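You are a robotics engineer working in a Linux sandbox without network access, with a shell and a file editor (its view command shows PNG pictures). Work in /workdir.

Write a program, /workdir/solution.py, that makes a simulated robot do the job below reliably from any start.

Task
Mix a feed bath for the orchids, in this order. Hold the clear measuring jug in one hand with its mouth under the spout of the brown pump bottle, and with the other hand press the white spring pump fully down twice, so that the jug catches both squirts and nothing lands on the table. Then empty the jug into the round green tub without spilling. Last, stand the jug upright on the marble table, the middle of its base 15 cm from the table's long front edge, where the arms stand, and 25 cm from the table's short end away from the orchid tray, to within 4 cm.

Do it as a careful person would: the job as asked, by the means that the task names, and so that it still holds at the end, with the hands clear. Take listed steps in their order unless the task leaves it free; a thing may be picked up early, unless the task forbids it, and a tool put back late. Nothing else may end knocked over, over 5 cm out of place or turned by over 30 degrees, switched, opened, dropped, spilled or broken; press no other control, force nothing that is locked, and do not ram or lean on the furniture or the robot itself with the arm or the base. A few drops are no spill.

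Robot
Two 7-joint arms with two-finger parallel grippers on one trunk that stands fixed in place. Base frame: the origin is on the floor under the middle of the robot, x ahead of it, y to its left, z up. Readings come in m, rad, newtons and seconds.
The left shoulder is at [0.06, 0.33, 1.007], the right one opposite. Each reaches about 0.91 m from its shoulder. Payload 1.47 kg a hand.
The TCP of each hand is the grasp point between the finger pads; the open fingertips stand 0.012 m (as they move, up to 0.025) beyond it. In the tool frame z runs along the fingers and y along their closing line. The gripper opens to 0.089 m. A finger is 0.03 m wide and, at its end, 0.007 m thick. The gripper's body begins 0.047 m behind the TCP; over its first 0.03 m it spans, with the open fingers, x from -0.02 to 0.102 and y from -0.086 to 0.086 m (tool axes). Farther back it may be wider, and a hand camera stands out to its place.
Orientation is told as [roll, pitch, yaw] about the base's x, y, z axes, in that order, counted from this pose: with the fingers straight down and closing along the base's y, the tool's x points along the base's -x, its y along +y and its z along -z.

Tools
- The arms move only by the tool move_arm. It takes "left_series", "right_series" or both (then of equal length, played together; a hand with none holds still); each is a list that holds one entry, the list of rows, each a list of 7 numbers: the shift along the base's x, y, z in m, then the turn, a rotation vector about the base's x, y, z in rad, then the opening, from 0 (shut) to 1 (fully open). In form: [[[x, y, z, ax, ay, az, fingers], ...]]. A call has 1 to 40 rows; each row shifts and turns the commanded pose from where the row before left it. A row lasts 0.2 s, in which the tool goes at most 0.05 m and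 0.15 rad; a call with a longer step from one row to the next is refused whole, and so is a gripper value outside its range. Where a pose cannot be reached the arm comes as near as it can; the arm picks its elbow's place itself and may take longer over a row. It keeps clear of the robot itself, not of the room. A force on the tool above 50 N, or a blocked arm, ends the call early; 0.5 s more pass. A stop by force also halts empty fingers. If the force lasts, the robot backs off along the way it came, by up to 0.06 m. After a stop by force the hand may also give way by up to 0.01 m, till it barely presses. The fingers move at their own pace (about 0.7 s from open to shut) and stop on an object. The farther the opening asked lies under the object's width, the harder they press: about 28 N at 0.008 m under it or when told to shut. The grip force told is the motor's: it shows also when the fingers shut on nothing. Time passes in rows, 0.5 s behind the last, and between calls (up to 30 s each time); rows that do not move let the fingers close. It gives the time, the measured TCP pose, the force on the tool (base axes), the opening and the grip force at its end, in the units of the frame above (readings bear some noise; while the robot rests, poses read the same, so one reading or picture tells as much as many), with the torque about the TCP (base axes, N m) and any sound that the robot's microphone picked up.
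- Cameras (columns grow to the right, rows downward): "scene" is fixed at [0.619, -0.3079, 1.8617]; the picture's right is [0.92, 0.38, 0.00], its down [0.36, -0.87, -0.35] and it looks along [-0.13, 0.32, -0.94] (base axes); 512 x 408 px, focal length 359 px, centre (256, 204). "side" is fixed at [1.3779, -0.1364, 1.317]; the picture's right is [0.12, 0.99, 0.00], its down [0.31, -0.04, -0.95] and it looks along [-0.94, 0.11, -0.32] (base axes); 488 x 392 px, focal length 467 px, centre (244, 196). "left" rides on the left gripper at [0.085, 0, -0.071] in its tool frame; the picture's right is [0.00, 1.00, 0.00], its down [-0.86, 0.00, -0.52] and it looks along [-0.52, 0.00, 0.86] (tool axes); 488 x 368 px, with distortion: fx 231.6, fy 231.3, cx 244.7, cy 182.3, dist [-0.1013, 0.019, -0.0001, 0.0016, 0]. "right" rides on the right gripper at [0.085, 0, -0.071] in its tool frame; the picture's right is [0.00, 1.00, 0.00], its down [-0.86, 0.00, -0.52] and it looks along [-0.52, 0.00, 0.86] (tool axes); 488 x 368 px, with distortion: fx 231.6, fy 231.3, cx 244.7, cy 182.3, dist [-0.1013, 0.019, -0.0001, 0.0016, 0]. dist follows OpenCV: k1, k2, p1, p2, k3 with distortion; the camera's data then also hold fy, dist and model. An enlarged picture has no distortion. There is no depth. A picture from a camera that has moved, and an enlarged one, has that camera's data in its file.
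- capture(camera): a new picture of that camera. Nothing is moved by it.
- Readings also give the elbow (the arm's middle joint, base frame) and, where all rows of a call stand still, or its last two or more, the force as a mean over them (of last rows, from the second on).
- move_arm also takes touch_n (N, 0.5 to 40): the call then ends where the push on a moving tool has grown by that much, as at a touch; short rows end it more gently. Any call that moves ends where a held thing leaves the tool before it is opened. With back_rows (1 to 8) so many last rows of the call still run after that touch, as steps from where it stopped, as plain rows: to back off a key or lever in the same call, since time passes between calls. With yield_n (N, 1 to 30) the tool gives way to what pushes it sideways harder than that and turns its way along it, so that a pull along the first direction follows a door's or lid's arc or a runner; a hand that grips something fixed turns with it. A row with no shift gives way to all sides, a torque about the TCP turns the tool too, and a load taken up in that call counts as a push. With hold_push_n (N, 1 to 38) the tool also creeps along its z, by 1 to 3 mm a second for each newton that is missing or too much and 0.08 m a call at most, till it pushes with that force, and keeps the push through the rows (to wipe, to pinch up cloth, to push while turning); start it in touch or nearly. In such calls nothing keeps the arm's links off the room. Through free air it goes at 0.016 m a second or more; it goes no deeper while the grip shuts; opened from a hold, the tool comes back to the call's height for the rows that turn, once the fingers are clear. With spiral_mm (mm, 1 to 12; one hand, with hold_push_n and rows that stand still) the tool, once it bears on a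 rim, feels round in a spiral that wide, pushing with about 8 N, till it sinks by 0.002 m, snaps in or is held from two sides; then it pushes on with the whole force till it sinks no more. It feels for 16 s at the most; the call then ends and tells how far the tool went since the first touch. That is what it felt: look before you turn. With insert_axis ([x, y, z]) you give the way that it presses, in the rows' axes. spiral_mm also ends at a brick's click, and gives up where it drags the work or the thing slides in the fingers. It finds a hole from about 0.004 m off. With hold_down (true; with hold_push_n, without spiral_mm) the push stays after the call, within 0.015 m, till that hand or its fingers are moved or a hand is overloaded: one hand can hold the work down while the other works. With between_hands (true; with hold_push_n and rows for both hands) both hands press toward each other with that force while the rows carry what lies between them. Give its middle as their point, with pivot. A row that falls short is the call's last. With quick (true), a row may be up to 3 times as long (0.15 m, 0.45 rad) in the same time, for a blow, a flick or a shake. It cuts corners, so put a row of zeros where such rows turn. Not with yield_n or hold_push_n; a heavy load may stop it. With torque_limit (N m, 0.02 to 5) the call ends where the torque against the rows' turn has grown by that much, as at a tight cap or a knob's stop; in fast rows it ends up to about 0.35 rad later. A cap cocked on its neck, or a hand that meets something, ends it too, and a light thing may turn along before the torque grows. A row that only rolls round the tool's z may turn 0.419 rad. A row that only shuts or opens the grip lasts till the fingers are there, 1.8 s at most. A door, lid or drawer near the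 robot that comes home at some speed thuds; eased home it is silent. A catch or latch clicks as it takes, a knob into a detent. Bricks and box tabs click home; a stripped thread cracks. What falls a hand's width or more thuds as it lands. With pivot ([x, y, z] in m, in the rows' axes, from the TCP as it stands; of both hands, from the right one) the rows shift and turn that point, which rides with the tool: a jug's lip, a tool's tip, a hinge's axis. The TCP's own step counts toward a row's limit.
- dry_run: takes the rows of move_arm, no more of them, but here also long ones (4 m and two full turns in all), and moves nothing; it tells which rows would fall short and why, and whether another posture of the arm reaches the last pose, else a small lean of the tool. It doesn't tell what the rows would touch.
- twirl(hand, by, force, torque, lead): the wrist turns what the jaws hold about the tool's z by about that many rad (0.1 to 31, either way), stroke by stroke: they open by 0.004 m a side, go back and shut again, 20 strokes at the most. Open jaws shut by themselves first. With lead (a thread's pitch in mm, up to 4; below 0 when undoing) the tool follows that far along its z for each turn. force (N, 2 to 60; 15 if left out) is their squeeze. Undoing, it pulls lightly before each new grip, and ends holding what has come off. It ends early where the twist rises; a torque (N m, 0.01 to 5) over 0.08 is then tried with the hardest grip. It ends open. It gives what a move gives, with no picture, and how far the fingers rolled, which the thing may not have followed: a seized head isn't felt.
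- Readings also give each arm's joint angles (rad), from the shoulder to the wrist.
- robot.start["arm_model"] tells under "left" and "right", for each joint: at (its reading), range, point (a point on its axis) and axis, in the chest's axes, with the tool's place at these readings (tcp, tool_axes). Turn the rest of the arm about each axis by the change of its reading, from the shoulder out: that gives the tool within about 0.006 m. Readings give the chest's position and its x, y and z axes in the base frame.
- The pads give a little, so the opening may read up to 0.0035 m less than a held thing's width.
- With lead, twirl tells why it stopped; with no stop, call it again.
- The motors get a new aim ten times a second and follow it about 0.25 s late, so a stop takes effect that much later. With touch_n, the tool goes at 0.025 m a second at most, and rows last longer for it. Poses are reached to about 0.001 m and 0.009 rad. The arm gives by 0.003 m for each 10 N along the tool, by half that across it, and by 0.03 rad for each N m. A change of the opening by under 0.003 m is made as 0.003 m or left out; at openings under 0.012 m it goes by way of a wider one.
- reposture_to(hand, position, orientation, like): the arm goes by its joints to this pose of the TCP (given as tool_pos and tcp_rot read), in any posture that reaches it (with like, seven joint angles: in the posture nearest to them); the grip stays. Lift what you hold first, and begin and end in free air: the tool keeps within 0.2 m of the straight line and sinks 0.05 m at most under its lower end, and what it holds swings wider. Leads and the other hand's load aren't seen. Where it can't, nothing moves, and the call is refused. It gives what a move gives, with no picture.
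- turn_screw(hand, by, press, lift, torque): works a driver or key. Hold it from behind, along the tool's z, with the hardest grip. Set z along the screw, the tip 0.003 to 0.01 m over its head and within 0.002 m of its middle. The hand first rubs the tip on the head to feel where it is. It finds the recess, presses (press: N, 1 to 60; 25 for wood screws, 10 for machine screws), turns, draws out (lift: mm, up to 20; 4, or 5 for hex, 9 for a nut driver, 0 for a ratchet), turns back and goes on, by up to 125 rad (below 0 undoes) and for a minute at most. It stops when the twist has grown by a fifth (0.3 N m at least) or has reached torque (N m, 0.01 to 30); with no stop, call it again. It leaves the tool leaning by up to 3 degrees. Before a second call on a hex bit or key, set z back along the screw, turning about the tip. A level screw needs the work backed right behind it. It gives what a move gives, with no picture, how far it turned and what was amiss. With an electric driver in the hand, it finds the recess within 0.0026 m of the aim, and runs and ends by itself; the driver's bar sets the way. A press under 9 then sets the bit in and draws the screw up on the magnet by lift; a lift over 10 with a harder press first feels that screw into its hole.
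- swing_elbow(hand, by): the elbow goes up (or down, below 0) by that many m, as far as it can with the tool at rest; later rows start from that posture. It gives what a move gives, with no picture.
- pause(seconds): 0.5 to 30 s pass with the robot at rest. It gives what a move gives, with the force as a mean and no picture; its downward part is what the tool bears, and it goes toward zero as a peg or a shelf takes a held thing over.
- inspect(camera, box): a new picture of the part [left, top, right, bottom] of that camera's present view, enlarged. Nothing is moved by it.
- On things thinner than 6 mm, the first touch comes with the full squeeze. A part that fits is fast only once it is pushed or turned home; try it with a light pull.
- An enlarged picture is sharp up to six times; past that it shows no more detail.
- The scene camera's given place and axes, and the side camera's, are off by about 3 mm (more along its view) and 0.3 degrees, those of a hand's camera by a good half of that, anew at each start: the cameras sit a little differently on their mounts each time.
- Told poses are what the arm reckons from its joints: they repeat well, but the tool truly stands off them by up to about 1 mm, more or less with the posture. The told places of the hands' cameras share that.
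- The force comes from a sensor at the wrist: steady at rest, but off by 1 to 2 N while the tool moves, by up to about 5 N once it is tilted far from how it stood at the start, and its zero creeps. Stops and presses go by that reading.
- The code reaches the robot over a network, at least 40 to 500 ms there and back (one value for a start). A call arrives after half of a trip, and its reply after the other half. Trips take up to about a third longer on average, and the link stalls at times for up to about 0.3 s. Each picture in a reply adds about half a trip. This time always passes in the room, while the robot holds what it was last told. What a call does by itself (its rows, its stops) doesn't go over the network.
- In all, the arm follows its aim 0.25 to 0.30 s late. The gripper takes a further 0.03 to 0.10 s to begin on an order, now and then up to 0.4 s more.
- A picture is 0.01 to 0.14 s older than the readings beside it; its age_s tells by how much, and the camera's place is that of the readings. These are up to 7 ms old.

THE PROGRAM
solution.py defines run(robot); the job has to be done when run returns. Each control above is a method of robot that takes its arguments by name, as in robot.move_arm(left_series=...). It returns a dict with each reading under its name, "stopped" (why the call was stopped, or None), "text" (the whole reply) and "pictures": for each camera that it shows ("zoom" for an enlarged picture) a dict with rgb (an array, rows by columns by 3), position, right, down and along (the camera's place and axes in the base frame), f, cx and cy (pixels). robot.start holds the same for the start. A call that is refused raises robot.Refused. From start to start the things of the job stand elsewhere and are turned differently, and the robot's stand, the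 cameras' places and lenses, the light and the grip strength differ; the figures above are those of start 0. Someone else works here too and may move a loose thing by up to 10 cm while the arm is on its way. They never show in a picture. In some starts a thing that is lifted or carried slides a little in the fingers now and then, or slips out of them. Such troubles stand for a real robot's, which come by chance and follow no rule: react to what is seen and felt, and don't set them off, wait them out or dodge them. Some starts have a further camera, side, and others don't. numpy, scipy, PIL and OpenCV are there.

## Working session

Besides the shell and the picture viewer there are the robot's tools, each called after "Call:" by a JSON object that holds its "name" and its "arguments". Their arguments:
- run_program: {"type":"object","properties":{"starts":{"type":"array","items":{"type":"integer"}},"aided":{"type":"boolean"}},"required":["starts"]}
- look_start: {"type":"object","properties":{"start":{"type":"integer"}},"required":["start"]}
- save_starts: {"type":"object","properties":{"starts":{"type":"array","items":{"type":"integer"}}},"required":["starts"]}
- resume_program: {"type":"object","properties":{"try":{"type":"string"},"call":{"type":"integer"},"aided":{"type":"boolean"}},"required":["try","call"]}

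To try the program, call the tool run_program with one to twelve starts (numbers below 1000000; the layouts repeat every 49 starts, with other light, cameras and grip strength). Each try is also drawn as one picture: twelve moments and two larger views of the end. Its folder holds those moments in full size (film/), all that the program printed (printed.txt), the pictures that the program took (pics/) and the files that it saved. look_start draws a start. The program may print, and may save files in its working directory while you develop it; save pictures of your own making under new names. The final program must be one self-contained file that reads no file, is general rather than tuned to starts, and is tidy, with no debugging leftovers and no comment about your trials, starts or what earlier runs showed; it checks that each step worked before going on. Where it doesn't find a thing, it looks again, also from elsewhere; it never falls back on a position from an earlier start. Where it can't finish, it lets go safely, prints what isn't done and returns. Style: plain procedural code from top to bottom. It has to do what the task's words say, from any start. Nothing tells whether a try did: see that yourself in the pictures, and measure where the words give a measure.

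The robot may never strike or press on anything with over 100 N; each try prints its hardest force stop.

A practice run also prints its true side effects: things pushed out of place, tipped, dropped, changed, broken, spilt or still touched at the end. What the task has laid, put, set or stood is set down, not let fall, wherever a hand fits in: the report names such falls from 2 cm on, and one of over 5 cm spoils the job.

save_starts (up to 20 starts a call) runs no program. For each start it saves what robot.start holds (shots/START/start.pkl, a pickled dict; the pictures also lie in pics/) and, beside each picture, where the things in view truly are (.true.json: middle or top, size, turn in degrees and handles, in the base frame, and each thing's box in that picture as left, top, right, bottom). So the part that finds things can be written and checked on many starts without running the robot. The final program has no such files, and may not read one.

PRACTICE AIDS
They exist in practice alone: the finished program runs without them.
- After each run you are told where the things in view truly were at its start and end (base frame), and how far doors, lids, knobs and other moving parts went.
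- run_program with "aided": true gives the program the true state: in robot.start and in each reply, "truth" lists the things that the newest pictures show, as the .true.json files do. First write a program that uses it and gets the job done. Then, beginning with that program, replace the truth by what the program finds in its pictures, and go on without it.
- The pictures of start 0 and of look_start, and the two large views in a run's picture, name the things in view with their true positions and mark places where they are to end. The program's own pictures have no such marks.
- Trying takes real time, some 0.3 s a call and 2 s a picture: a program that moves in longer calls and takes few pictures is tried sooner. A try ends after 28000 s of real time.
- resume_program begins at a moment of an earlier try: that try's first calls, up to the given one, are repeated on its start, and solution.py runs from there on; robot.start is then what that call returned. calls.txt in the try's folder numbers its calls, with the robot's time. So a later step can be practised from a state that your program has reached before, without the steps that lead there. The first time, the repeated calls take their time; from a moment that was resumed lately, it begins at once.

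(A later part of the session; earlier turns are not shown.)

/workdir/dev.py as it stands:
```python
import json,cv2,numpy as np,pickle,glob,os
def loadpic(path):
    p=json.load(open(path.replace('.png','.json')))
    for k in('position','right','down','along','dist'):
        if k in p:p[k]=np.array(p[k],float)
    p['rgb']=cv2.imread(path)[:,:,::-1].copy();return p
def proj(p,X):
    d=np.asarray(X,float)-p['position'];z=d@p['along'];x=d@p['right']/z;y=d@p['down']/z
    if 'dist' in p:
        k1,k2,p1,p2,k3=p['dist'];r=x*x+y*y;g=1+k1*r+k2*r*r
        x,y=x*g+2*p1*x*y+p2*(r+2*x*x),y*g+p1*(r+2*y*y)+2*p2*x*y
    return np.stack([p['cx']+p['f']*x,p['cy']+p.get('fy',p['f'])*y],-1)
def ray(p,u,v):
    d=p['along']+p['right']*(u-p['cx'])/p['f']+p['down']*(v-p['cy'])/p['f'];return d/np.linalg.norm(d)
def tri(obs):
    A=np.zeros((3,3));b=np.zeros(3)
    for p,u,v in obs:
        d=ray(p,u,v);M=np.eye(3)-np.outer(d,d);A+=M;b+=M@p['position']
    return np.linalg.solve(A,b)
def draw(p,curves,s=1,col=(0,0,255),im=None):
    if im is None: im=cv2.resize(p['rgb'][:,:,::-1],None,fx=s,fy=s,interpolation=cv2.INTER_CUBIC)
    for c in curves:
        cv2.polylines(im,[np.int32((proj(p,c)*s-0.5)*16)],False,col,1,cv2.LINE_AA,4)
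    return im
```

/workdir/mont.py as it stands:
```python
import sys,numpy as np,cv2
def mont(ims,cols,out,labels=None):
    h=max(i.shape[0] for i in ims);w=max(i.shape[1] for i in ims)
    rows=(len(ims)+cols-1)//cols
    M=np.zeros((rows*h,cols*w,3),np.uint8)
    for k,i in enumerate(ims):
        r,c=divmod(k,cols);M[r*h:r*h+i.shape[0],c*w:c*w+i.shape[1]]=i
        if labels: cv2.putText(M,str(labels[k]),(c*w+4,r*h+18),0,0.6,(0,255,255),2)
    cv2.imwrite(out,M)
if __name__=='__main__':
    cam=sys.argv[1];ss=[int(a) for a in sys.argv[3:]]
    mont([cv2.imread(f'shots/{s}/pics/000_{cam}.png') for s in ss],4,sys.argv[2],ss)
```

Call:
{"name": "run_program", "arguments": {"starts": [0,3,6,9,11,12,13,22,27,32,41,45], "aided": true}}

```text
start 0: the program ran to its end; ended at 8 s after 5 calls; force stops 0; side effects: none; picture: runs/009_start0/film.png
truly, at the start (base frame, m): measuring jug middle [0.714, -0.021, 0.852], turned 179.0 degrees; feed pump middle [0.715, -0.15, 0.974], slid to -0.0 (shut 0.0, open 0.013); soaking tub middle [0.628, 0.274, 0.831], turned 90.0 degrees; marble table front strip top [0.615, 0.04, 0.78], turned -90.0 degrees
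truly, at the end (base frame, m): measuring jug middle [0.714, -0.021, 0.852], turned 179.0 degrees; feed pump middle [0.715, -0.15, 0.974], slid to -0.0 (shut 0.0, open 0.013); soaking tub middle [0.628, 0.274, 0.831], turned 90.0 degrees; marble table front strip top [0.615, 0.04, 0.78], turned -90.0 degrees
truly, parts that move: feed pump slides from 0 (shut) to 13 (open) mm: -0 at the start, -0 to -0 on the way, -0 at the end

start 3: the program ran to its end; ended at 9 s after 5 calls; force stops 0; side effects: none; picture: runs/009_start3/film.png
truly, at the start (base frame, m): measuring jug middle [0.682, -0.261, 0.852], turned -22.0 degrees; feed pump middle [0.665, -0.1, 0.974], slid to -0.0 (shut 0.0, open 0.013); soaking tub middle [0.59, 0.28, 0.831], turned 112.0 degrees; marble table front strip top [0.565, 0.09, 0.78], turned -90.0 degrees
truly, at the end (base frame, m): measuring jug middle [0.682, -0.261, 0.852], turned -22.0 degrees; feed pump middle [0.665, -0.1, 0.974], slid to -0.0 (shut 0.0, open 0.013); soaking tub middle [0.59, 0.28, 0.831], turned 112.0 degrees; marble table front strip top [0.565, 0.09, 0.78], turned -90.0 degrees
truly, parts that move: feed pump slides from 0 (shut) to 13 (open) mm: -0 at the start, -0 to -0 on the way, -0 at the end

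start 6: the program ran to its end; ended at 8 s after 5 calls; force stops 0; side effects: none; picture: runs/009_start6/film.png
truly, at the start (base frame, m): measuring jug middle [0.463, -0.153, 0.852], turned -43.0 degrees; feed pump middle [0.615, -0.05, 0.974], slid to -0.0 (shut 0.0, open 0.013); soaking tub middle [0.505, 0.418, 0.831], turned 142.0 degrees; marble table front strip top [0.515, 0.14, 0.78], turned -90.0 degrees
truly, at the end (base frame, m): measuring jug middle [0.463, -0.153, 0.852], turned -43.0 degrees; feed pump middle [0.615, -0.05, 0.974], slid to -0.0 (shut 0.0, open 0.013); soaking tub middle [0.505, 0.418, 0.831], turned 142.0 degrees; marble table front strip top [0.515, 0.14, 0.78], turned -90.0 degrees
truly, parts that move: feed pump slides from 0 (shut) to 13 (open) mm: -0 at the start, -0 to -0 on the way, -0 at the end

start 9: the program ran to its end; ended at 9 s after 5 calls; force stops 0; side effects: none; picture: runs/009_start9/film.png
truly, at the start (base frame, m): measuring jug middle [0.505, -0.123, 0.852], turned 40.0 degrees; feed pump middle [0.665, -0.05, 0.974], slid to -0.0 (shut 0.0, open 0.013); soaking tub middle [0.591, 0.37, 0.831], turned 67.0 degrees; marble table front strip top [0.565, 0.14, 0.78], turned -90.0 degrees
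truly, at the end (base frame, m): measuring jug middle [0.505, -0.123, 0.852], turned 40.0 degrees; feed pump middle [0.665, -0.05, 0.974], slid to -0.0 (shut 0.0, open 0.013); soaking tub middle [0.591, 0.37, 0.831], turned 67.0 degrees; marble table front strip top [0.565, 0.14, 0.78], turned -90.0 degrees
truly, parts that move: feed pump slides from 0 (shut) to 13 (open) mm: -0 at the start, -0 to -0 on the way, -0 at the end

start 11: the program ran to its end; ended at 9 s after 5 calls; force stops 0; side effects: none; picture: runs/009_start11/film.png
truly, at the start (base frame, m): measuring jug middle [0.617, 0.067, 0.852], turned -41.0 degrees; feed pump middle [0.665, -0.1, 0.974], slid to -0.0 (shut 0.0, open 0.013); soaking tub middle [0.575, 0.414, 0.831], turned -129.0 degrees; marble table front strip top [0.565, 0.09, 0.78], turned -90.0 degrees
truly, at the end (base frame, m): measuring jug middle [0.617, 0.067, 0.852], turned -41.0 degrees; feed pump middle [0.665, -0.1, 0.974], slid to -0.0 (shut 0.0, open 0.013); soaking tub middle [0.575, 0.414, 0.831], turned -129.0 degrees; marble table front strip top [0.565, 0.09, 0.78], turned -90.0 degrees
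truly, parts that move: feed pump slides from 0 (shut) to 13 (open) mm: -0 at the start, -0 to -0 on the way, -0 at the end

start 12: the program ran to its end; ended at 9 s after 5 calls; force stops 0; side effects: none; picture: runs/009_start12/film.png
truly, at the start (base frame, m): measuring jug middle [0.448, -0.1, 0.852], turned -95.0 degrees; feed pump middle [0.615, -0.15, 0.974], slid to -0.0 (shut 0.0, open 0.013); soaking tub middle [0.486, 0.14, 0.831], turned 3.0 degrees; marble table front strip top [0.515, 0.04, 0.78], turned -90.0 degrees
truly, at the end (base frame, m): measuring jug middle [0.448, -0.1, 0.852], turned -95.0 degrees; feed pump middle [0.615, -0.15, 0.974], slid to -0.0 (shut 0.0, open 0.013); soaking tub middle [0.486, 0.14, 0.831], turned 3.0 degrees; marble table front strip top [0.515, 0.04, 0.78], turned -90.0 degrees; orchid feed bottle middle [0.63, -0.15, 0.861], turned -90.0 degrees
truly, parts that move: feed pump slides from 0 (shut) to 13 (open) mm: -0 at the start, -0 to -0 on the way, -0 at the end

start 13: the program ran to its end; ended at 8 s after 5 calls; force stops 0; side effects: none; picture: runs/009_start13/film.png
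truly, at the start (base frame, m): measuring jug middle [0.557, -0.246, 0.852], turned 33.0 degrees; feed pump middle [0.715, -0.1, 0.974], slid to -0.0 (shut 0.0, open 0.013); soaking tub middle [0.562, 0.033, 0.831], turned -88.0 degrees; marble table front strip top [0.615, 0.09, 0.78], turned -90.0 degrees
truly, at the end (base frame, m): measuring jug middle [0.557, -0.246, 0.852], turned 33.0 degrees; feed pump middle [0.715, -0.1, 0.974], slid to -0.0 (shut 0.0, open 0.013); soaking tub middle [0.562, 0.033, 0.831], turned -88.0 degrees; marble table front strip top [0.615, 0.09, 0.78], turned -90.0 degrees
truly, parts that move: feed pump slides from 0 (shut) to 13 (open) mm: -0 at the start, -0 to -0 on the way, -0 at the end

start 22: the program ran to its end; ended at 8 s after 5 calls; force stops 0; side effects: none; picture: runs/009_start22/film.png
truly, at the start (base frame, m): measuring jug middle [0.679, -0.301, 0.852], turned 7.0 degrees; feed pump middle [0.665, -0.15, 0.974], slid to -0.0 (shut 0.0, open 0.013); soaking tub middle [0.581, 0.199, 0.831], turned -29.0 degrees; marble table front strip top [0.565, 0.04, 0.78], turned -90.0 degrees
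truly, at the end (base frame, m): measuring jug middle [0.679, -0.301, 0.852], turned 7.0 degrees; feed pump middle [0.665, -0.15, 0.974], slid to -0.0 (shut 0.0, open 0.013); soaking tub middle [0.581, 0.199, 0.831], turned -29.0 degrees; marble table front strip top [0.565, 0.04, 0.78], turned -90.0 degrees
truly, parts that move: feed pump slides from 0 (shut) to 13 (open) mm: -0 at the start, -0 to -0 on the way, -0 at the end

start 27: the program ran to its end; ended at 8 s after 5 calls; force stops 0; side effects: none; picture: runs/009_start27/film.png
truly, at the start (base frame, m): measuring jug middle [0.461, -0.256, 0.852], turned -154.0 degrees; feed pump middle [0.615, -0.15, 0.974], slid to -0.0 (shut 0.0, open 0.013); soaking tub middle [0.572, 0.055, 0.831], turned -34.0 degrees; marble table front strip top [0.515, 0.04, 0.78], turned -90.0 degrees
truly, at the end (base frame, m): measuring jug middle [0.461, -0.256, 0.852], turned -154.0 degrees; feed pump middle [0.615, -0.15, 0.974], slid to -0.0 (shut 0.0, open 0.013); soaking tub middle [0.572, 0.055, 0.831], turned -34.0 degrees; marble table front strip top [0.515, 0.04, 0.78], turned -90.0 degrees; orchid feed bottle middle [0.63, -0.15, 0.861], turned -90.0 degrees
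truly, parts that move: feed pump slides from 0 (shut) to 13 (open) mm: -0 at the start, -0 to -0 on the way, -0 at the end

start 32: the program ran to its end; ended at 8 s after 5 calls; force stops 0; side effects: none; picture: runs/009_start32/film.png
truly, at the start (base frame, m): measuring jug middle [0.576, 0.061, 0.852], turned -6.0 degrees; feed pump middle [0.715, -0.1, 0.974], slid to -0.0 (shut 0.0, open 0.013); soaking tub middle [0.615, 0.42, 0.831], turned -148.0 degrees; marble table front strip top [0.615, 0.09, 0.78], turned -90.0 degrees
truly, at the end (base frame, m): measuring jug middle [0.576, 0.061, 0.852], turned -6.0 degrees; feed pump middle [0.715, -0.1, 0.974], slid to -0.0 (shut 0.0, open 0.013); soaking tub middle [0.615, 0.42, 0.831], turned -148.0 degrees; marble table front strip top [0.615, 0.09, 0.78], turned -90.0 degrees
truly, parts that move: feed pump slides from 0 (shut) to 13 (open) mm: -0 at the start, -0 to -0 on the way, -0 at the end

start 41: the program ran to its end; ended at 10 s after 5 calls; force stops 0; side effects: none; picture: runs/009_start41/film.png
truly, at the start (base frame, m): measuring jug middle [0.558, -0.363, 0.852], turned -81.0 degrees; feed pump middle [0.615, -0.15, 0.974], slid to -0.0 (shut 0.0, open 0.013); soaking tub middle [0.511, 0.152, 0.831], turned -12.0 degrees; marble table front strip top [0.515, 0.04, 0.78], turned -90.0 degrees
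truly, at the end (base frame, m): measuring jug middle [0.558, -0.363, 0.852], turned -81.0 degrees; feed pump middle [0.615, -0.15, 0.974], slid to -0.0 (shut 0.0, open 0.013); soaking tub middle [0.511, 0.152, 0.831], turned -12.0 degrees; marble table front strip top [0.515, 0.04, 0.78], turned -90.0 degrees; orchid feed bottle middle [0.63, -0.15, 0.861], turned -90.0 degrees
truly, parts that move: feed pump slides from 0 (shut) to 13 (open) mm: -0 at the start, -0 to -0 on the way, -0 at the end

start 45: the program ran to its end; ended at 10 s after 5 calls; force stops 0; side effects: none; picture: runs/009_start45/film.png
truly, at the start (base frame, m): measuring jug middle [0.545, -0.214, 0.852], turned -4.0 degrees; feed pump middle [0.715, -0.15, 0.974], slid to -0.0 (shut 0.0, open 0.013); soaking tub middle [0.611, 0.126, 0.831], turned -14.0 degrees; marble table front strip top [0.615, 0.04, 0.78], turned -90.0 degrees
truly, at the end (base frame, m): measuring jug middle [0.545, -0.214, 0.852], turned -4.0 degrees; feed pump middle [0.715, -0.15, 0.974], slid to -0.0 (shut 0.0, open 0.013); soaking tub middle [0.611, 0.126, 0.831], turned -14.0 degrees; marble table front strip top [0.615, 0.04, 0.78], turned -90.0 degrees
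truly, parts that move: feed pump slides from 0 (shut) to 13 (open) mm: -0 at the start, -0 to -0 on the way, -0 at the end
```

```bash
cd /workdir; python3 - <<'E'
import glob,cv2,os
from mont import mont
f=[];L=[]
for s in (0,6,9,13,22,41):
    for c in('left','right'):
        f.append(sorted(glob.glob(f'runs/009_start{s}/pics/*{c}.png'))[-1]);L.append(f'{s} {c}')
mont([cv2.imread(x) for x in f],4,'v/z.png',L)
E
```

```text
(no output)
```

View /workdir/v/z.png

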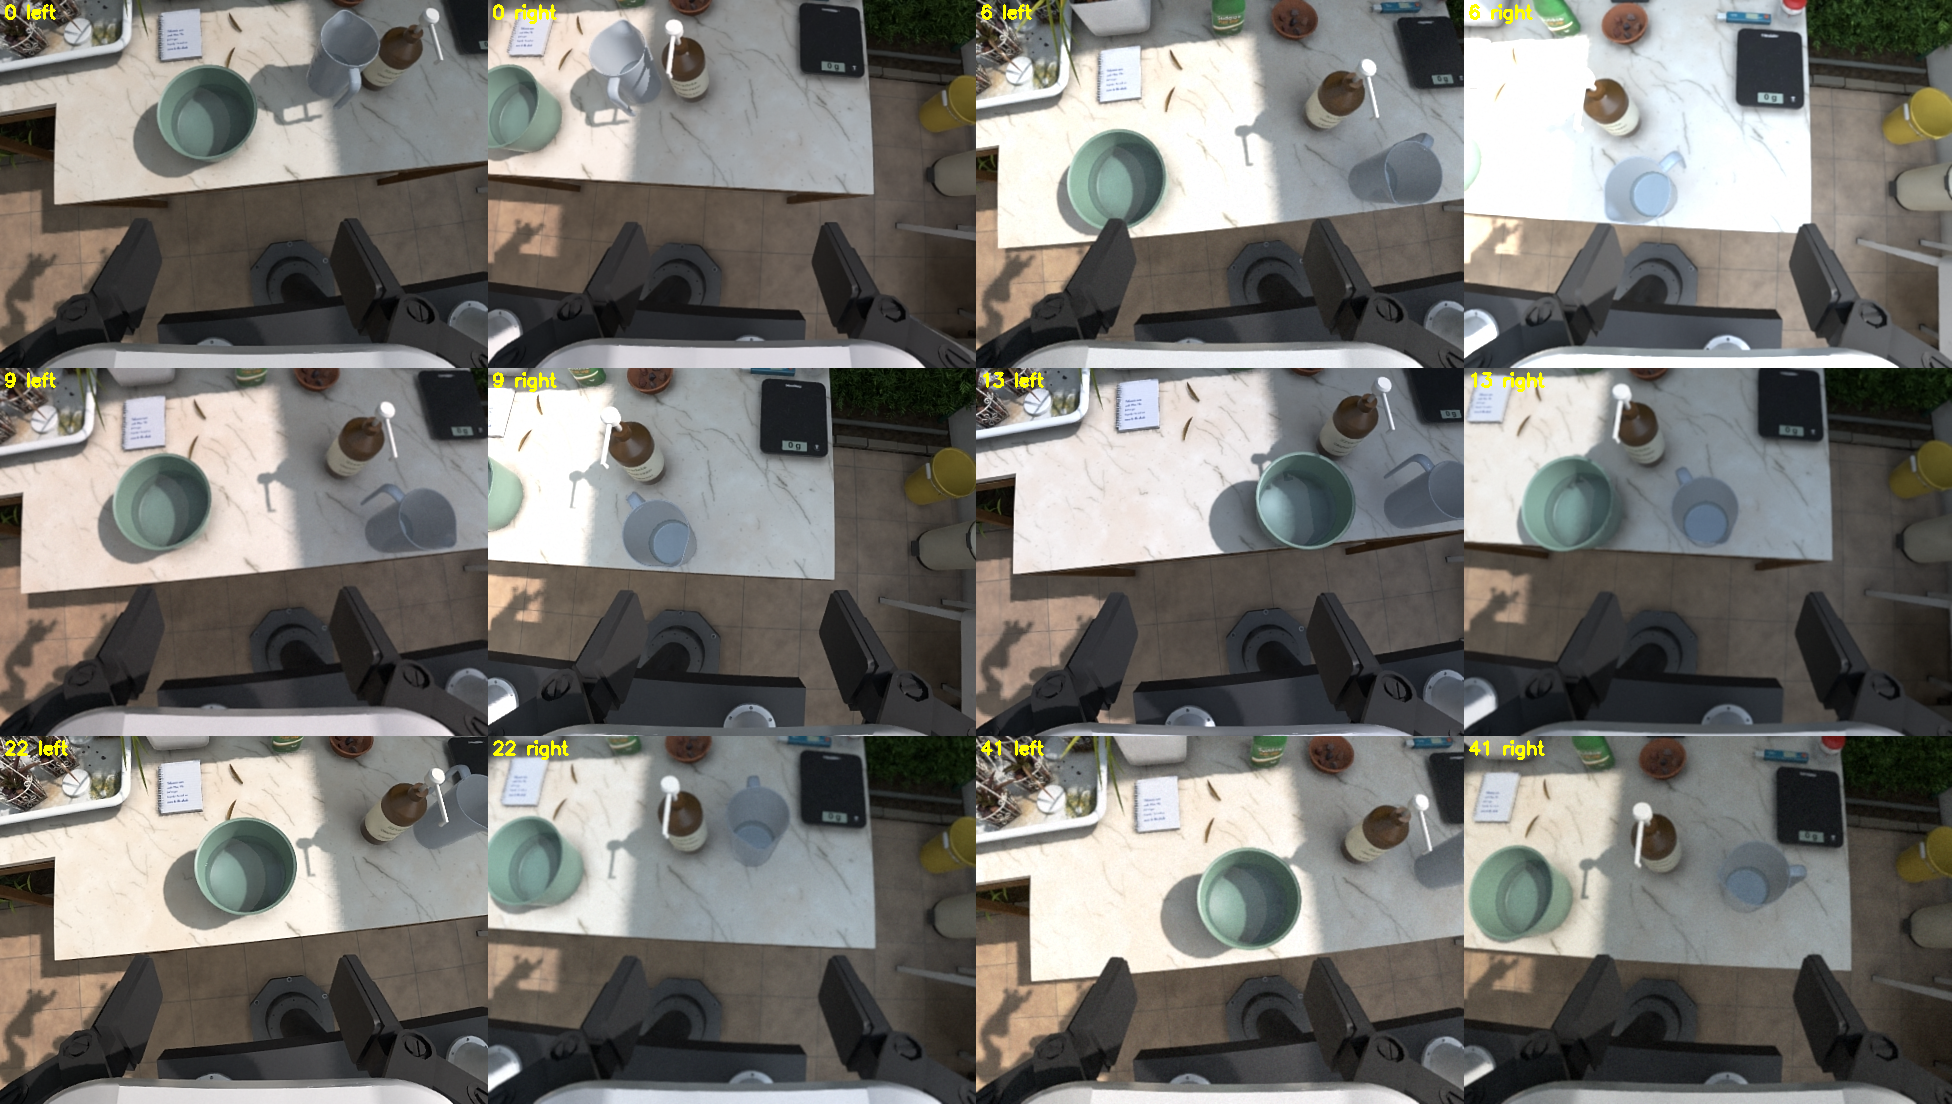

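```bash
cd /workdir; mkdir -p src; cat > src/10_geom.py <<'E'
import cv2
import numpy as np
from scipy.spatial.transform import Rotation

# ---------------------------------------------------------------- geometry
# A frame is a 4 x 4 matrix. The frame of a thing has its origin in the middle of its base.
# The jug's x runs toward its handle, the bottle's x along its spout.

UP = np.array([0.0, 0.0, 1.0])
FINGERS_DOWN = np.diag([-1.0, 1.0, -1.0])
TABLE_Z = 0.78
rad = np.radians
norm = np.linalg.norm


def turn(vector):
    return Rotation.from_rotvec(np.array(vector, float)).as_matrix()


def turn_between(start, end):
    return Rotation.from_matrix(end[:3, :3] @ start[:3, :3].T).as_rotvec()


def frame(origin=(0, 0, 0), axes=np.eye(3)):
    result = np.eye(4)
    result[:3, :3], result[:3, 3] = axes, origin
    return result


def placed(pose, points):
    return np.asarray(points) @ pose[:3, :3].T + pose[:3, 3]


def inverse(pose):
    return np.linalg.inv(pose)


def shifted(pose, by):
    return frame(pose[:3, 3] + by, pose[:3, :3])


def heading(angle):
    return np.array([np.cos(angle), np.sin(angle), 0.0])


def wrapped(angle):
    return (angle + np.pi) % (2 * np.pi) - np.pi


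def standing(x, y, yaw=0.0, lift=0.0):
    return frame((x, y, TABLE_Z + lift), turn(yaw * UP))


def spot_of(pose):
    """x, y and yaw of a thing that stands upright."""
    return np.array([pose[0, 3], pose[1, 3], np.arctan2(pose[1, 0], pose[0, 0])])


def pointing(azimuth, pitch):
    """Tool axes with the fingers along an azimuth, pitched below level, and the camera on top."""
    ahead = heading(azimuth)
    z = ahead * np.cos(pitch) - UP * np.sin(pitch)
    x = ahead * np.sin(pitch) + UP * np.cos(pitch)
    return np.column_stack([x, np.cross(z, x), z])


def unit(vectors):
    return vectors / (norm(vectors, axis=-1, keepdims=True) + 1e-12)


def resampled(corners, step):
    """Evenly spaced points along a line through the corners."""
    corners = np.array(corners, float)
    along = np.r_[0, np.cumsum(norm(np.diff(corners, axis=0), axis=1))]
    stations = np.linspace(0, along[-1], max(2, int(along[-1] / step) + 1))
    return np.column_stack([np.interp(stations, along, column) for column in corners.T])


E
cat > src/20_shapes.py <<'E'
# ---------------------------------------------------------------- shapes of the things
# A shape has skins (grids of surface points, whose silhouettes show), creases (sharp edges)
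# and a solid (radius by height) that hides what lies behind it.

ROUND = np.linspace(0, 2 * np.pi, 65)


def ring(radius, z, lip=0.0):
    radius = radius + lip * np.exp(-((ROUND - np.pi) / 0.33) ** 2)
    return np.column_stack([radius * np.cos(ROUND), radius * np.sin(ROUND), np.full_like(ROUND, z)])


def lathe(profile, step):
    return np.array([ring(radius, z) for radius, z in resampled(profile, step)])


def strap(path, half_width, half_thickness, step):
    """Skin of a bar with a rounded section along a path in the x-z plane."""
    middle = np.insert(resampled(path, step), 1, 0.0, axis=1)
    across = np.cross(unit(np.gradient(middle, axis=0)), [0, 1, 0])
    wide, thick = (np.sign(c) * np.abs(c) ** 0.7 for c in (np.cos(ROUND[::2]), np.sin(ROUND[::2])))
    return middle[:, None] + np.outer(half_width * wide, [0, 1, 0]) + half_thickness * thick[:, None] * across[:, None]


JUG_HEIGHT, JUG_RADIUS, JUG_FOOT = 0.145, 0.059, 0.050
JUG_LIP = np.array([-0.071, 0.0, JUG_HEIGHT])
HANDLE_PATH = [(0.060, 0.1350), (0.078, 0.1355), (0.087, 0.1335), (0.093, 0.1285), (0.0965, 0.121),
               (0.0975, 0.110), (0.0965, 0.085), (0.0930, 0.038)]
JUG_BODY = {
    "skins": [np.array([ring(JUG_FOOT + 0.0095 * t, JUG_HEIGHT * t, 0.012 * max(0, (t - 0.7) / 0.3) ** 1.5)
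                        for t in np.linspace(0.03, 0.97, 22)])],
    "creases": [ring(JUG_RADIUS, JUG_HEIGHT, 0.012), ring(JUG_FOOT, 0.002)[::2]],
    "solid": [(JUG_FOOT, 0.0), (JUG_RADIUS, JUG_HEIGHT)],
}
JUG = dict(JUG_BODY, skins=JUG_BODY["skins"] + [strap(HANDLE_PATH, 0.0112, 0.0048, 0.004)])
JUG_ANY_WAY = dict(JUG_BODY, skins=[lathe([(JUG_FOOT, 0.005), (JUG_RADIUS, 0.14)], 0.008)],
                   creases=[ring(JUG_RADIUS, JUG_HEIGHT), ring(JUG_FOOT, 0.002)[::2]])

TUB_HEIGHT, TUB_RADIUS = 0.103, 0.101
TUB = {
    "skins": [lathe([(0.084, 0.006), (0.096, 0.094)], 0.009)],
    "creases": [ring(0.0995, TUB_HEIGHT - 0.001), ring(0.083, 0.002)[::2]],
    "solid": [(0.083, 0.0), (0.097, TUB_HEIGHT)],
}

BOTTLE_RADIUS, PUMP_TOP, PUMP_STROKE, SPOUT_LENGTH = 0.045, 0.205, 0.013, 0.086
BOTTLE = {
    "skins": [lathe([(0.045, 0.004), (0.045, 0.112), (0.042, 0.121), (0.018, 0.143)], 0.006),
              lathe([(0.017, 0.146), (0.017, 0.160)], 0.005), lathe([(0.018, 0.189), (0.018, 0.201)], 0.004)],
    "creases": [ring(0.044, 0.002)[::2], ring(0.017, PUMP_TOP - 0.001)[::3]],
    "solid": [(0.045, 0.0), (0.045, 0.115), (0.017, 0.143), (0.017, 0.162), (0.004, 0.163), (0.004, 0.187),
              (0.018, 0.188), (0.018, PUMP_TOP - 0.003)],
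}
SPOUT = dict(BOTTLE, creases=[], skins=[strap([(0.020, 0.196), (SPOUT_LENGTH + 0.002, 0.193)], 0.004, 0.004, 0.003)])
PUMP_BOTTLE = dict(BOTTLE, skins=BOTTLE["skins"] + SPOUT["skins"])


E
cat > src/30_vision.py <<'E'
# ---------------------------------------------------------------- finding things in pictures

def project(view, points):
    """Pixel columns and rows of points; those that the camera cannot see fall outside the picture."""
    local = (points - view["position"]) @ np.column_stack([view["right"], view["down"], view["along"]])
    depth = np.maximum(local[..., 2], 1e-3)
    x, y = local[..., 0] / depth, local[..., 1] / depth
    if "dist" in view:
        k1, k2, p1, p2, k3 = view["dist"]
        r2 = np.minimum(x * x + y * y, 4.0)
        gain = 1 + r2 * (k1 + r2 * (k2 + r2 * k3))
        x, y = (x * gain + 2 * p1 * x * y + p2 * (r2 + 2 * x * x), y * gain + p1 * (r2 + 2 * y * y) + 2 * p2 * x * y)
    return view["cx"] - 0.5 + view["f"] * x, view["cy"] - 0.5 + view.get("fy", view["f"]) * y


def sampled(image, columns, rows, outside=0.0):
    return cv2.remap(image, np.clip(columns, -9, 4000).astype(np.float32), np.clip(rows, -9, 4000).astype(np.float32),
                     cv2.INTER_LINEAR, borderMode=cv2.BORDER_CONSTANT, borderValue=(outside,) * 3)


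def edge_field(view, blur):
    """Per pixel, the direction of the edge as a doubled angle, of length near 1 where the edge is clear."""
    if ("edges", blur) not in view:
        image = cv2.GaussianBlur(np.log(view["rgb"].astype(np.float32) + 30), (0, 0), 0.8)
        gx, gy = cv2.Scharr(image, -1, 1, 0) / 32, cv2.Scharr(image, -1, 0, 1) / 32
        parts = np.dstack([(gx * gx - gy * gy).mean(2), (2 * gx * gy).mean(2), (gx * gx + gy * gy).mean(2)])
        floor = 4 * np.quantile(parts[..., 2], 0.3) + 0.006 ** 2
        parts = cv2.GaussianBlur(parts, (0, 0), 0.7)
        field = parts[..., :2] / (parts[..., 2:] + floor)
        view["edges", blur] = cv2.GaussianBlur(field, (0, 0), blur)
    return view["edges", blur]


def outline(shape, eye):
    """Points and directions of the lines that a shape shows to an eye, all in the shape's frame."""
    points = [crease[:-1] for crease in shape["creases"]]
    directions = [np.gradient(crease, axis=0)[:-1] for crease in shape["creases"]]
    for skin in shape["skins"]:
        lengthwise = np.gradient(skin, axis=0)
        facing = np.sum(np.cross(lengthwise, np.gradient(skin, axis=1)) * (skin - eye), axis=2)
        i, j = np.nonzero(facing[:, :-1] * facing[:, 1:] < 0)
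        share = (facing[i, j] / (facing[i, j] - facing[i, j + 1]))[:, None]
        points.append(skin[i, j] * (1 - share) + skin[i, j + 1] * share)
        directions.append(lengthwise[i, j])
    points, directions = np.vstack(points), np.vstack(directions)
    probes = points[:, None] + unit(eye - points)[:, None] * np.linspace(0.004, 0.2, 20)[:, None]
    radii, heights = np.transpose(shape["solid"])
    inside = np.hypot(probes[..., 0], probes[..., 1]) < np.interp(probes[..., 2], heights, radii, 0, 0) - 0.003
    shown = ~inside.any(axis=1)
    return points[shown], directions[shown]


def support(shape, views, pose, variants, blur):
    """For each view and each variant (a frame near the pose), the share of the outline that lies on edges,
    and for each view the share of the outline that is within the picture."""
    matched, in_view = [], []
    for view in views:
        points, directions = outline(shape, placed(inverse(pose), view["position"]))
        here = np.array(project(view, placed(pose, points)))
        du, dv = np.array(project(view, placed(pose, points + 0.1 * directions))) - here
        length = np.hypot(du, dv) + 1e-9
        weight = np.minimum(length, 1.5 * np.median(length))
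        weight /= weight.sum()
        height, width = view["rgb"].shape[:2]
        in_view.append(weight @ ((here[0] > 0) & (here[0] < width) & (here[1] > 0) & (here[1] < height)))
        edges = sampled(edge_field(view, blur), *project(view, points @ variants[:, :3, :3].transpose(0, 2, 1)
                                                         + variants[:, None, :3, 3]))
        matched.append(edges[..., 0] @ (weight * (dv * dv - du * du) / length ** 2)
                       - edges[..., 1] @ (weight * 2 * du * dv / length ** 2))
    return np.array(matched), np.array(in_view)


def varied(pose, changes, centre=(0, 0, 0)):
    """Copies of a pose, each shifted and turned about a centre by a row of six numbers, in its own axes."""
    moves = np.tile(np.eye(4), (len(changes), 1, 1))
    moves[:, :3, :3] = turn(changes[:, 3:])
    moves[:, :3, 3] = changes[:, :3] + centre - moves[:, :3, :3] @ np.array(centre, float)
    return pose @ moves


def refined(shape, views, pose, spread, centre=(0, 0, 0), blurs=(3.0, 1.5, 0.6)):
    """The best matching pose near a guess, and the share of its visible outline that lies on edges."""
    draws = np.random.default_rng(0)
    spread = np.array(spread, float)
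    for blur in blurs:
        mean, mix = np.zeros(6), np.diag(spread)
        for _ in range(6):
            changes = mean + draws.standard_normal((200, 6)) @ mix
            score = support(shape, views, pose, varied(pose, changes, centre), blur)[0].sum(axis=0)
            best = changes[np.argsort(-score)[:20]]
            mix = np.linalg.cholesky((best - mean).T @ (best - mean) / 20 + np.diag(0.03 * spread + 1e-9) ** 2).T
            mean = best.mean(axis=0)
        pose, spread = varied(pose, mean[None], centre)[0], 0.45 * spread
    matched, in_view = support(shape, views, pose, pose[None], blurs[-1])
    return pose, matched.sum() / max(in_view.sum(), 0.4)


def likely_places(shape, views, low, high, count):
    """The best matching upright places of a round shape within a rectangle of the table."""
    tile, step = 0.06, 0.004
    offsets = np.arange(-tile / 2, tile / 2, step)
    changes = np.array([[x, y, 0, 0, 0, 0] for x in offsets for y in offsets])
    places, scores = [], []
    for x in np.arange(low[0] + tile / 2, high[0] + tile / 2, tile):
        for y in np.arange(low[1] + tile / 2, high[1] + tile / 2, tile):
            variants = varied(standing(x, y), changes)
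            places.append(variants[:, :2, 3])
            scores.append(support(shape, views, standing(x, y), variants, 1.5)[0].sum(axis=0))
    places, scores = np.vstack(places), np.concatenate(scores)
    found = []
    for _ in range(count):
        found.append(places[np.argmax(scores)])
        scores[norm(places - found[-1], axis=1) < 0.02] = -np.inf
    return found


def best_yaw(shape, views, x, y):
    yaws = np.linspace(-np.pi, np.pi, 24, endpoint=False)
    changes = np.array([[0, 0, 0, 0, 0, a] for a in rad(np.arange(-7.5, 7.5, 2.5))])
    scores = [support(shape, views, standing(x, y, yaw), varied(standing(x, y, yaw), changes), 1.5)[0].sum(axis=0)
              for yaw in yaws]
    i, j = np.unravel_index(np.argmax(scores), np.shape(scores))
    return yaws[i] + changes[j, 5]


def find_standing(thing, views, low, high):
    """The frame of the best match of a thing within a rectangle of the table, and how well it matches."""
    body, pointer, whole = {"jug": (JUG_ANY_WAY, JUG, JUG), "tub": (TUB, None, TUB),
                            "bottle": (BOTTLE, SPOUT, PUMP_BOTTLE)}[thing]
    results = []
    for x, y in likely_places(body, views, low, high, 3):
        pose = refined(body, views, standing(x, y), (0.003, 0.003, 0, 0, 0, 0), blurs=(1.5,))[0]
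        if pointer:
            pose = standing(*pose[:2, 3], best_yaw(pointer, views, *pose[:2, 3]))
        pose, match = refined(whole, views, pose, (0.002, 0.002, 0, 0, 0, 0.04 if pointer else 0), blurs=(1.5, 0.6))
        results.append((support(whole, views, pose, pose[None], 0.6)[0].sum(), match, standing(*spot_of(pose))))
    _, match, pose = max(results, key=lambda result: result[0])
    return pose, match


E
cat > tv.py <<'E'
import glob,json,sys,time,os,pickle
exec(''.join(open(f).read() for f in sorted(glob.glob('src/[123]*.py'))))
from dev import loadpic
from mont import mont
np.set_printoptions(precision=4,suppress=True,linewidth=170)
def overlay(view,items,s=2):
    im=cv2.resize(view['rgb'][:,:,::-1],None,fx=s,fy=s,interpolation=cv2.INTER_CUBIC)
    for shape,pose in items:
        pts,_=outline(shape,placed(inverse(pose),view['position']))
        u,v=project(view,placed(pose,pts))
        for a,b in zip(u,v):
            if abs(a)<2000 and abs(b)<2000: cv2.circle(im,(int(((a+.5)*s-.5)*16),int(((b+.5)*s-.5)*16)),14,(0,0,255),-1,cv2.LINE_AA,4)
    return im
def truth_poses(T):
    o={}
    if 'measuring jug' in T:
        t=T['measuring jug'];a=rad(t['yaw']);c=np.array(t['centre'])-0.015*heading(a);o['jug']=standing(c[0],c[1],a)
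    if 'soaking tub' in T: o['tub']=standing(*T['soaking tub']['centre'][:2])
    if 'feed pump' in T: o['bottle']=standing(*T['feed pump']['handles'][0][:2],np.pi)
    if 'marble table front strip' in T:
        m=T['marble table front strip']['top'];o['corner']=standing(m[0]-0.135,m[1]-0.65)
    return o
def shot(s,cams):
    T={}
    for f in glob.glob(f'shots/{s}/pics/*.true.json'):
        for t in json.load(open(f))['things']: T[t['name']]=t
    return [loadpic(f'shots/{s}/pics/000_{c}.png') for c in cams if os.path.exists(f'shots/{s}/pics/000_{c}.png')],truth_poses(T)
def surv(d,cams):
    return [loadpic(sorted(glob.glob(f'{d}/pics/*{c}.png'))[-1]) for c in cams],truth_poses(json.load(open(d+'/truth.json')))
E
cat > t1.py <<'E'
exec(open('tv.py').read())
ims=[]
for d in sorted(glob.glob('runs/009_*')):
    V,T=surv(d,('left','right'));line=d[9:]
    for th in('jug','tub','bottle'):
        t=time.time();p,m=find_standing(th,V,(0.38,-0.55),(0.86,0.62));e=spot_of(p)-spot_of(T[th])
        line+=f' | {th} {e[0]*1e3:5.1f} {e[1]*1e3:5.1f} {np.degrees(wrapped(e[2])):6.1f} m={m:.2f} {time.time()-t:.1f}s'
    print(line)
ims=[overlay(loadpic(f'runs/005_start3/pics/00{n}_zoom.png'),[(PUMP_BOTTLE,standing(.679,-.1005,np.pi)),(TUB,standing(.59,.28))]) for n in(2,4)]
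V,T=surv('runs/009_start13',('left','right'))
ims+=[overlay(v,[(JUG,T['jug']),(TUB,T['tub']),(PUMP_BOTTLE,T['bottle'])],3)[:736,a:a+976] for v,a in zip(V,(488,0))]
mont(ims,2,'v/z.png')
E
python3 t1.py
```

```text
start0 | jug  -2.0  -1.9   -0.3 m=0.61 0.8s | tub  -3.9  -4.1    0.0 m=0.85 0.5s | bottle  -5.5  -1.3    3.3 m=0.58 0.7s
start11 | jug  -3.4  -0.3   -0.1 m=0.68 0.8s | tub  -4.9  -2.4   -0.0 m=0.86 0.5s | bottle  -2.6  -0.2    1.1 m=0.66 0.7s
start12 | jug  -1.6   0.3    0.5 m=0.72 0.8s | tub   0.4   0.3   -0.0 m=0.85 0.5s | bottle  -1.4  -1.4    0.2 m=0.66 0.7s
start13 | jug  -2.5  -1.6   -0.9 m=0.77 0.8s | tub  -5.6  -1.0    0.0 m=0.84 0.5s | bottle  -2.7  -2.7    2.6 m=0.64 0.7s
start22 | jug   0.8  -1.0    0.8 m=0.55 0.8s | tub  -1.9  -3.0   -0.0 m=0.88 0.5s | bottle   0.2  -0.9    0.7 m=0.65 0.7s
start27 | jug   0.4  -1.7    1.0 m=0.77 0.8s | tub  -0.2  -0.7   -0.0 m=0.81 0.5s | bottle  -0.3  -3.1    0.8 m=0.66 0.7s
start3 | jug  -2.5  -2.1    0.1 m=0.59 0.8s | tub  -5.0  -3.3   -0.0 m=0.84 0.5s | bottle  -2.2  -3.2    0.4 m=0.69 0.7s
start32 | jug  -3.7   0.4    0.9 m=0.61 0.8s | tub  -4.1  -1.5   -0.0 m=0.87 0.5s | bottle  -1.9   0.5    2.1 m=0.66 0.7s
start41 | jug   0.4   0.1    0.1 m=0.56 0.8s | tub  -1.6  -0.4   -0.0 m=0.90 0.5s | bottle   1.2  -1.2    0.8 m=0.64 0.7s
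start45 | jug  -1.9  -2.9    2.0 m=0.67 0.8s | tub  -3.6  -4.1    0.0 m=0.83 0.5s | bottle  -1.7  -1.7    1.1 m=0.65 0.7s
start6 | jug  -0.9  -0.2    0.7 m=0.74 0.8s | tub   0.7   1.8    0.0 m=0.80 0.5s | bottle  -0.2   1.9    2.2 m=0.57 0.7s
start9 | jug   0.3   2.4    0.3 m=0.77 0.8s | tub   0.7  -0.4   -0.0 m=0.88 0.5s | bottle  -0.1   1.0    3.1 m=0.64 0.7s
```

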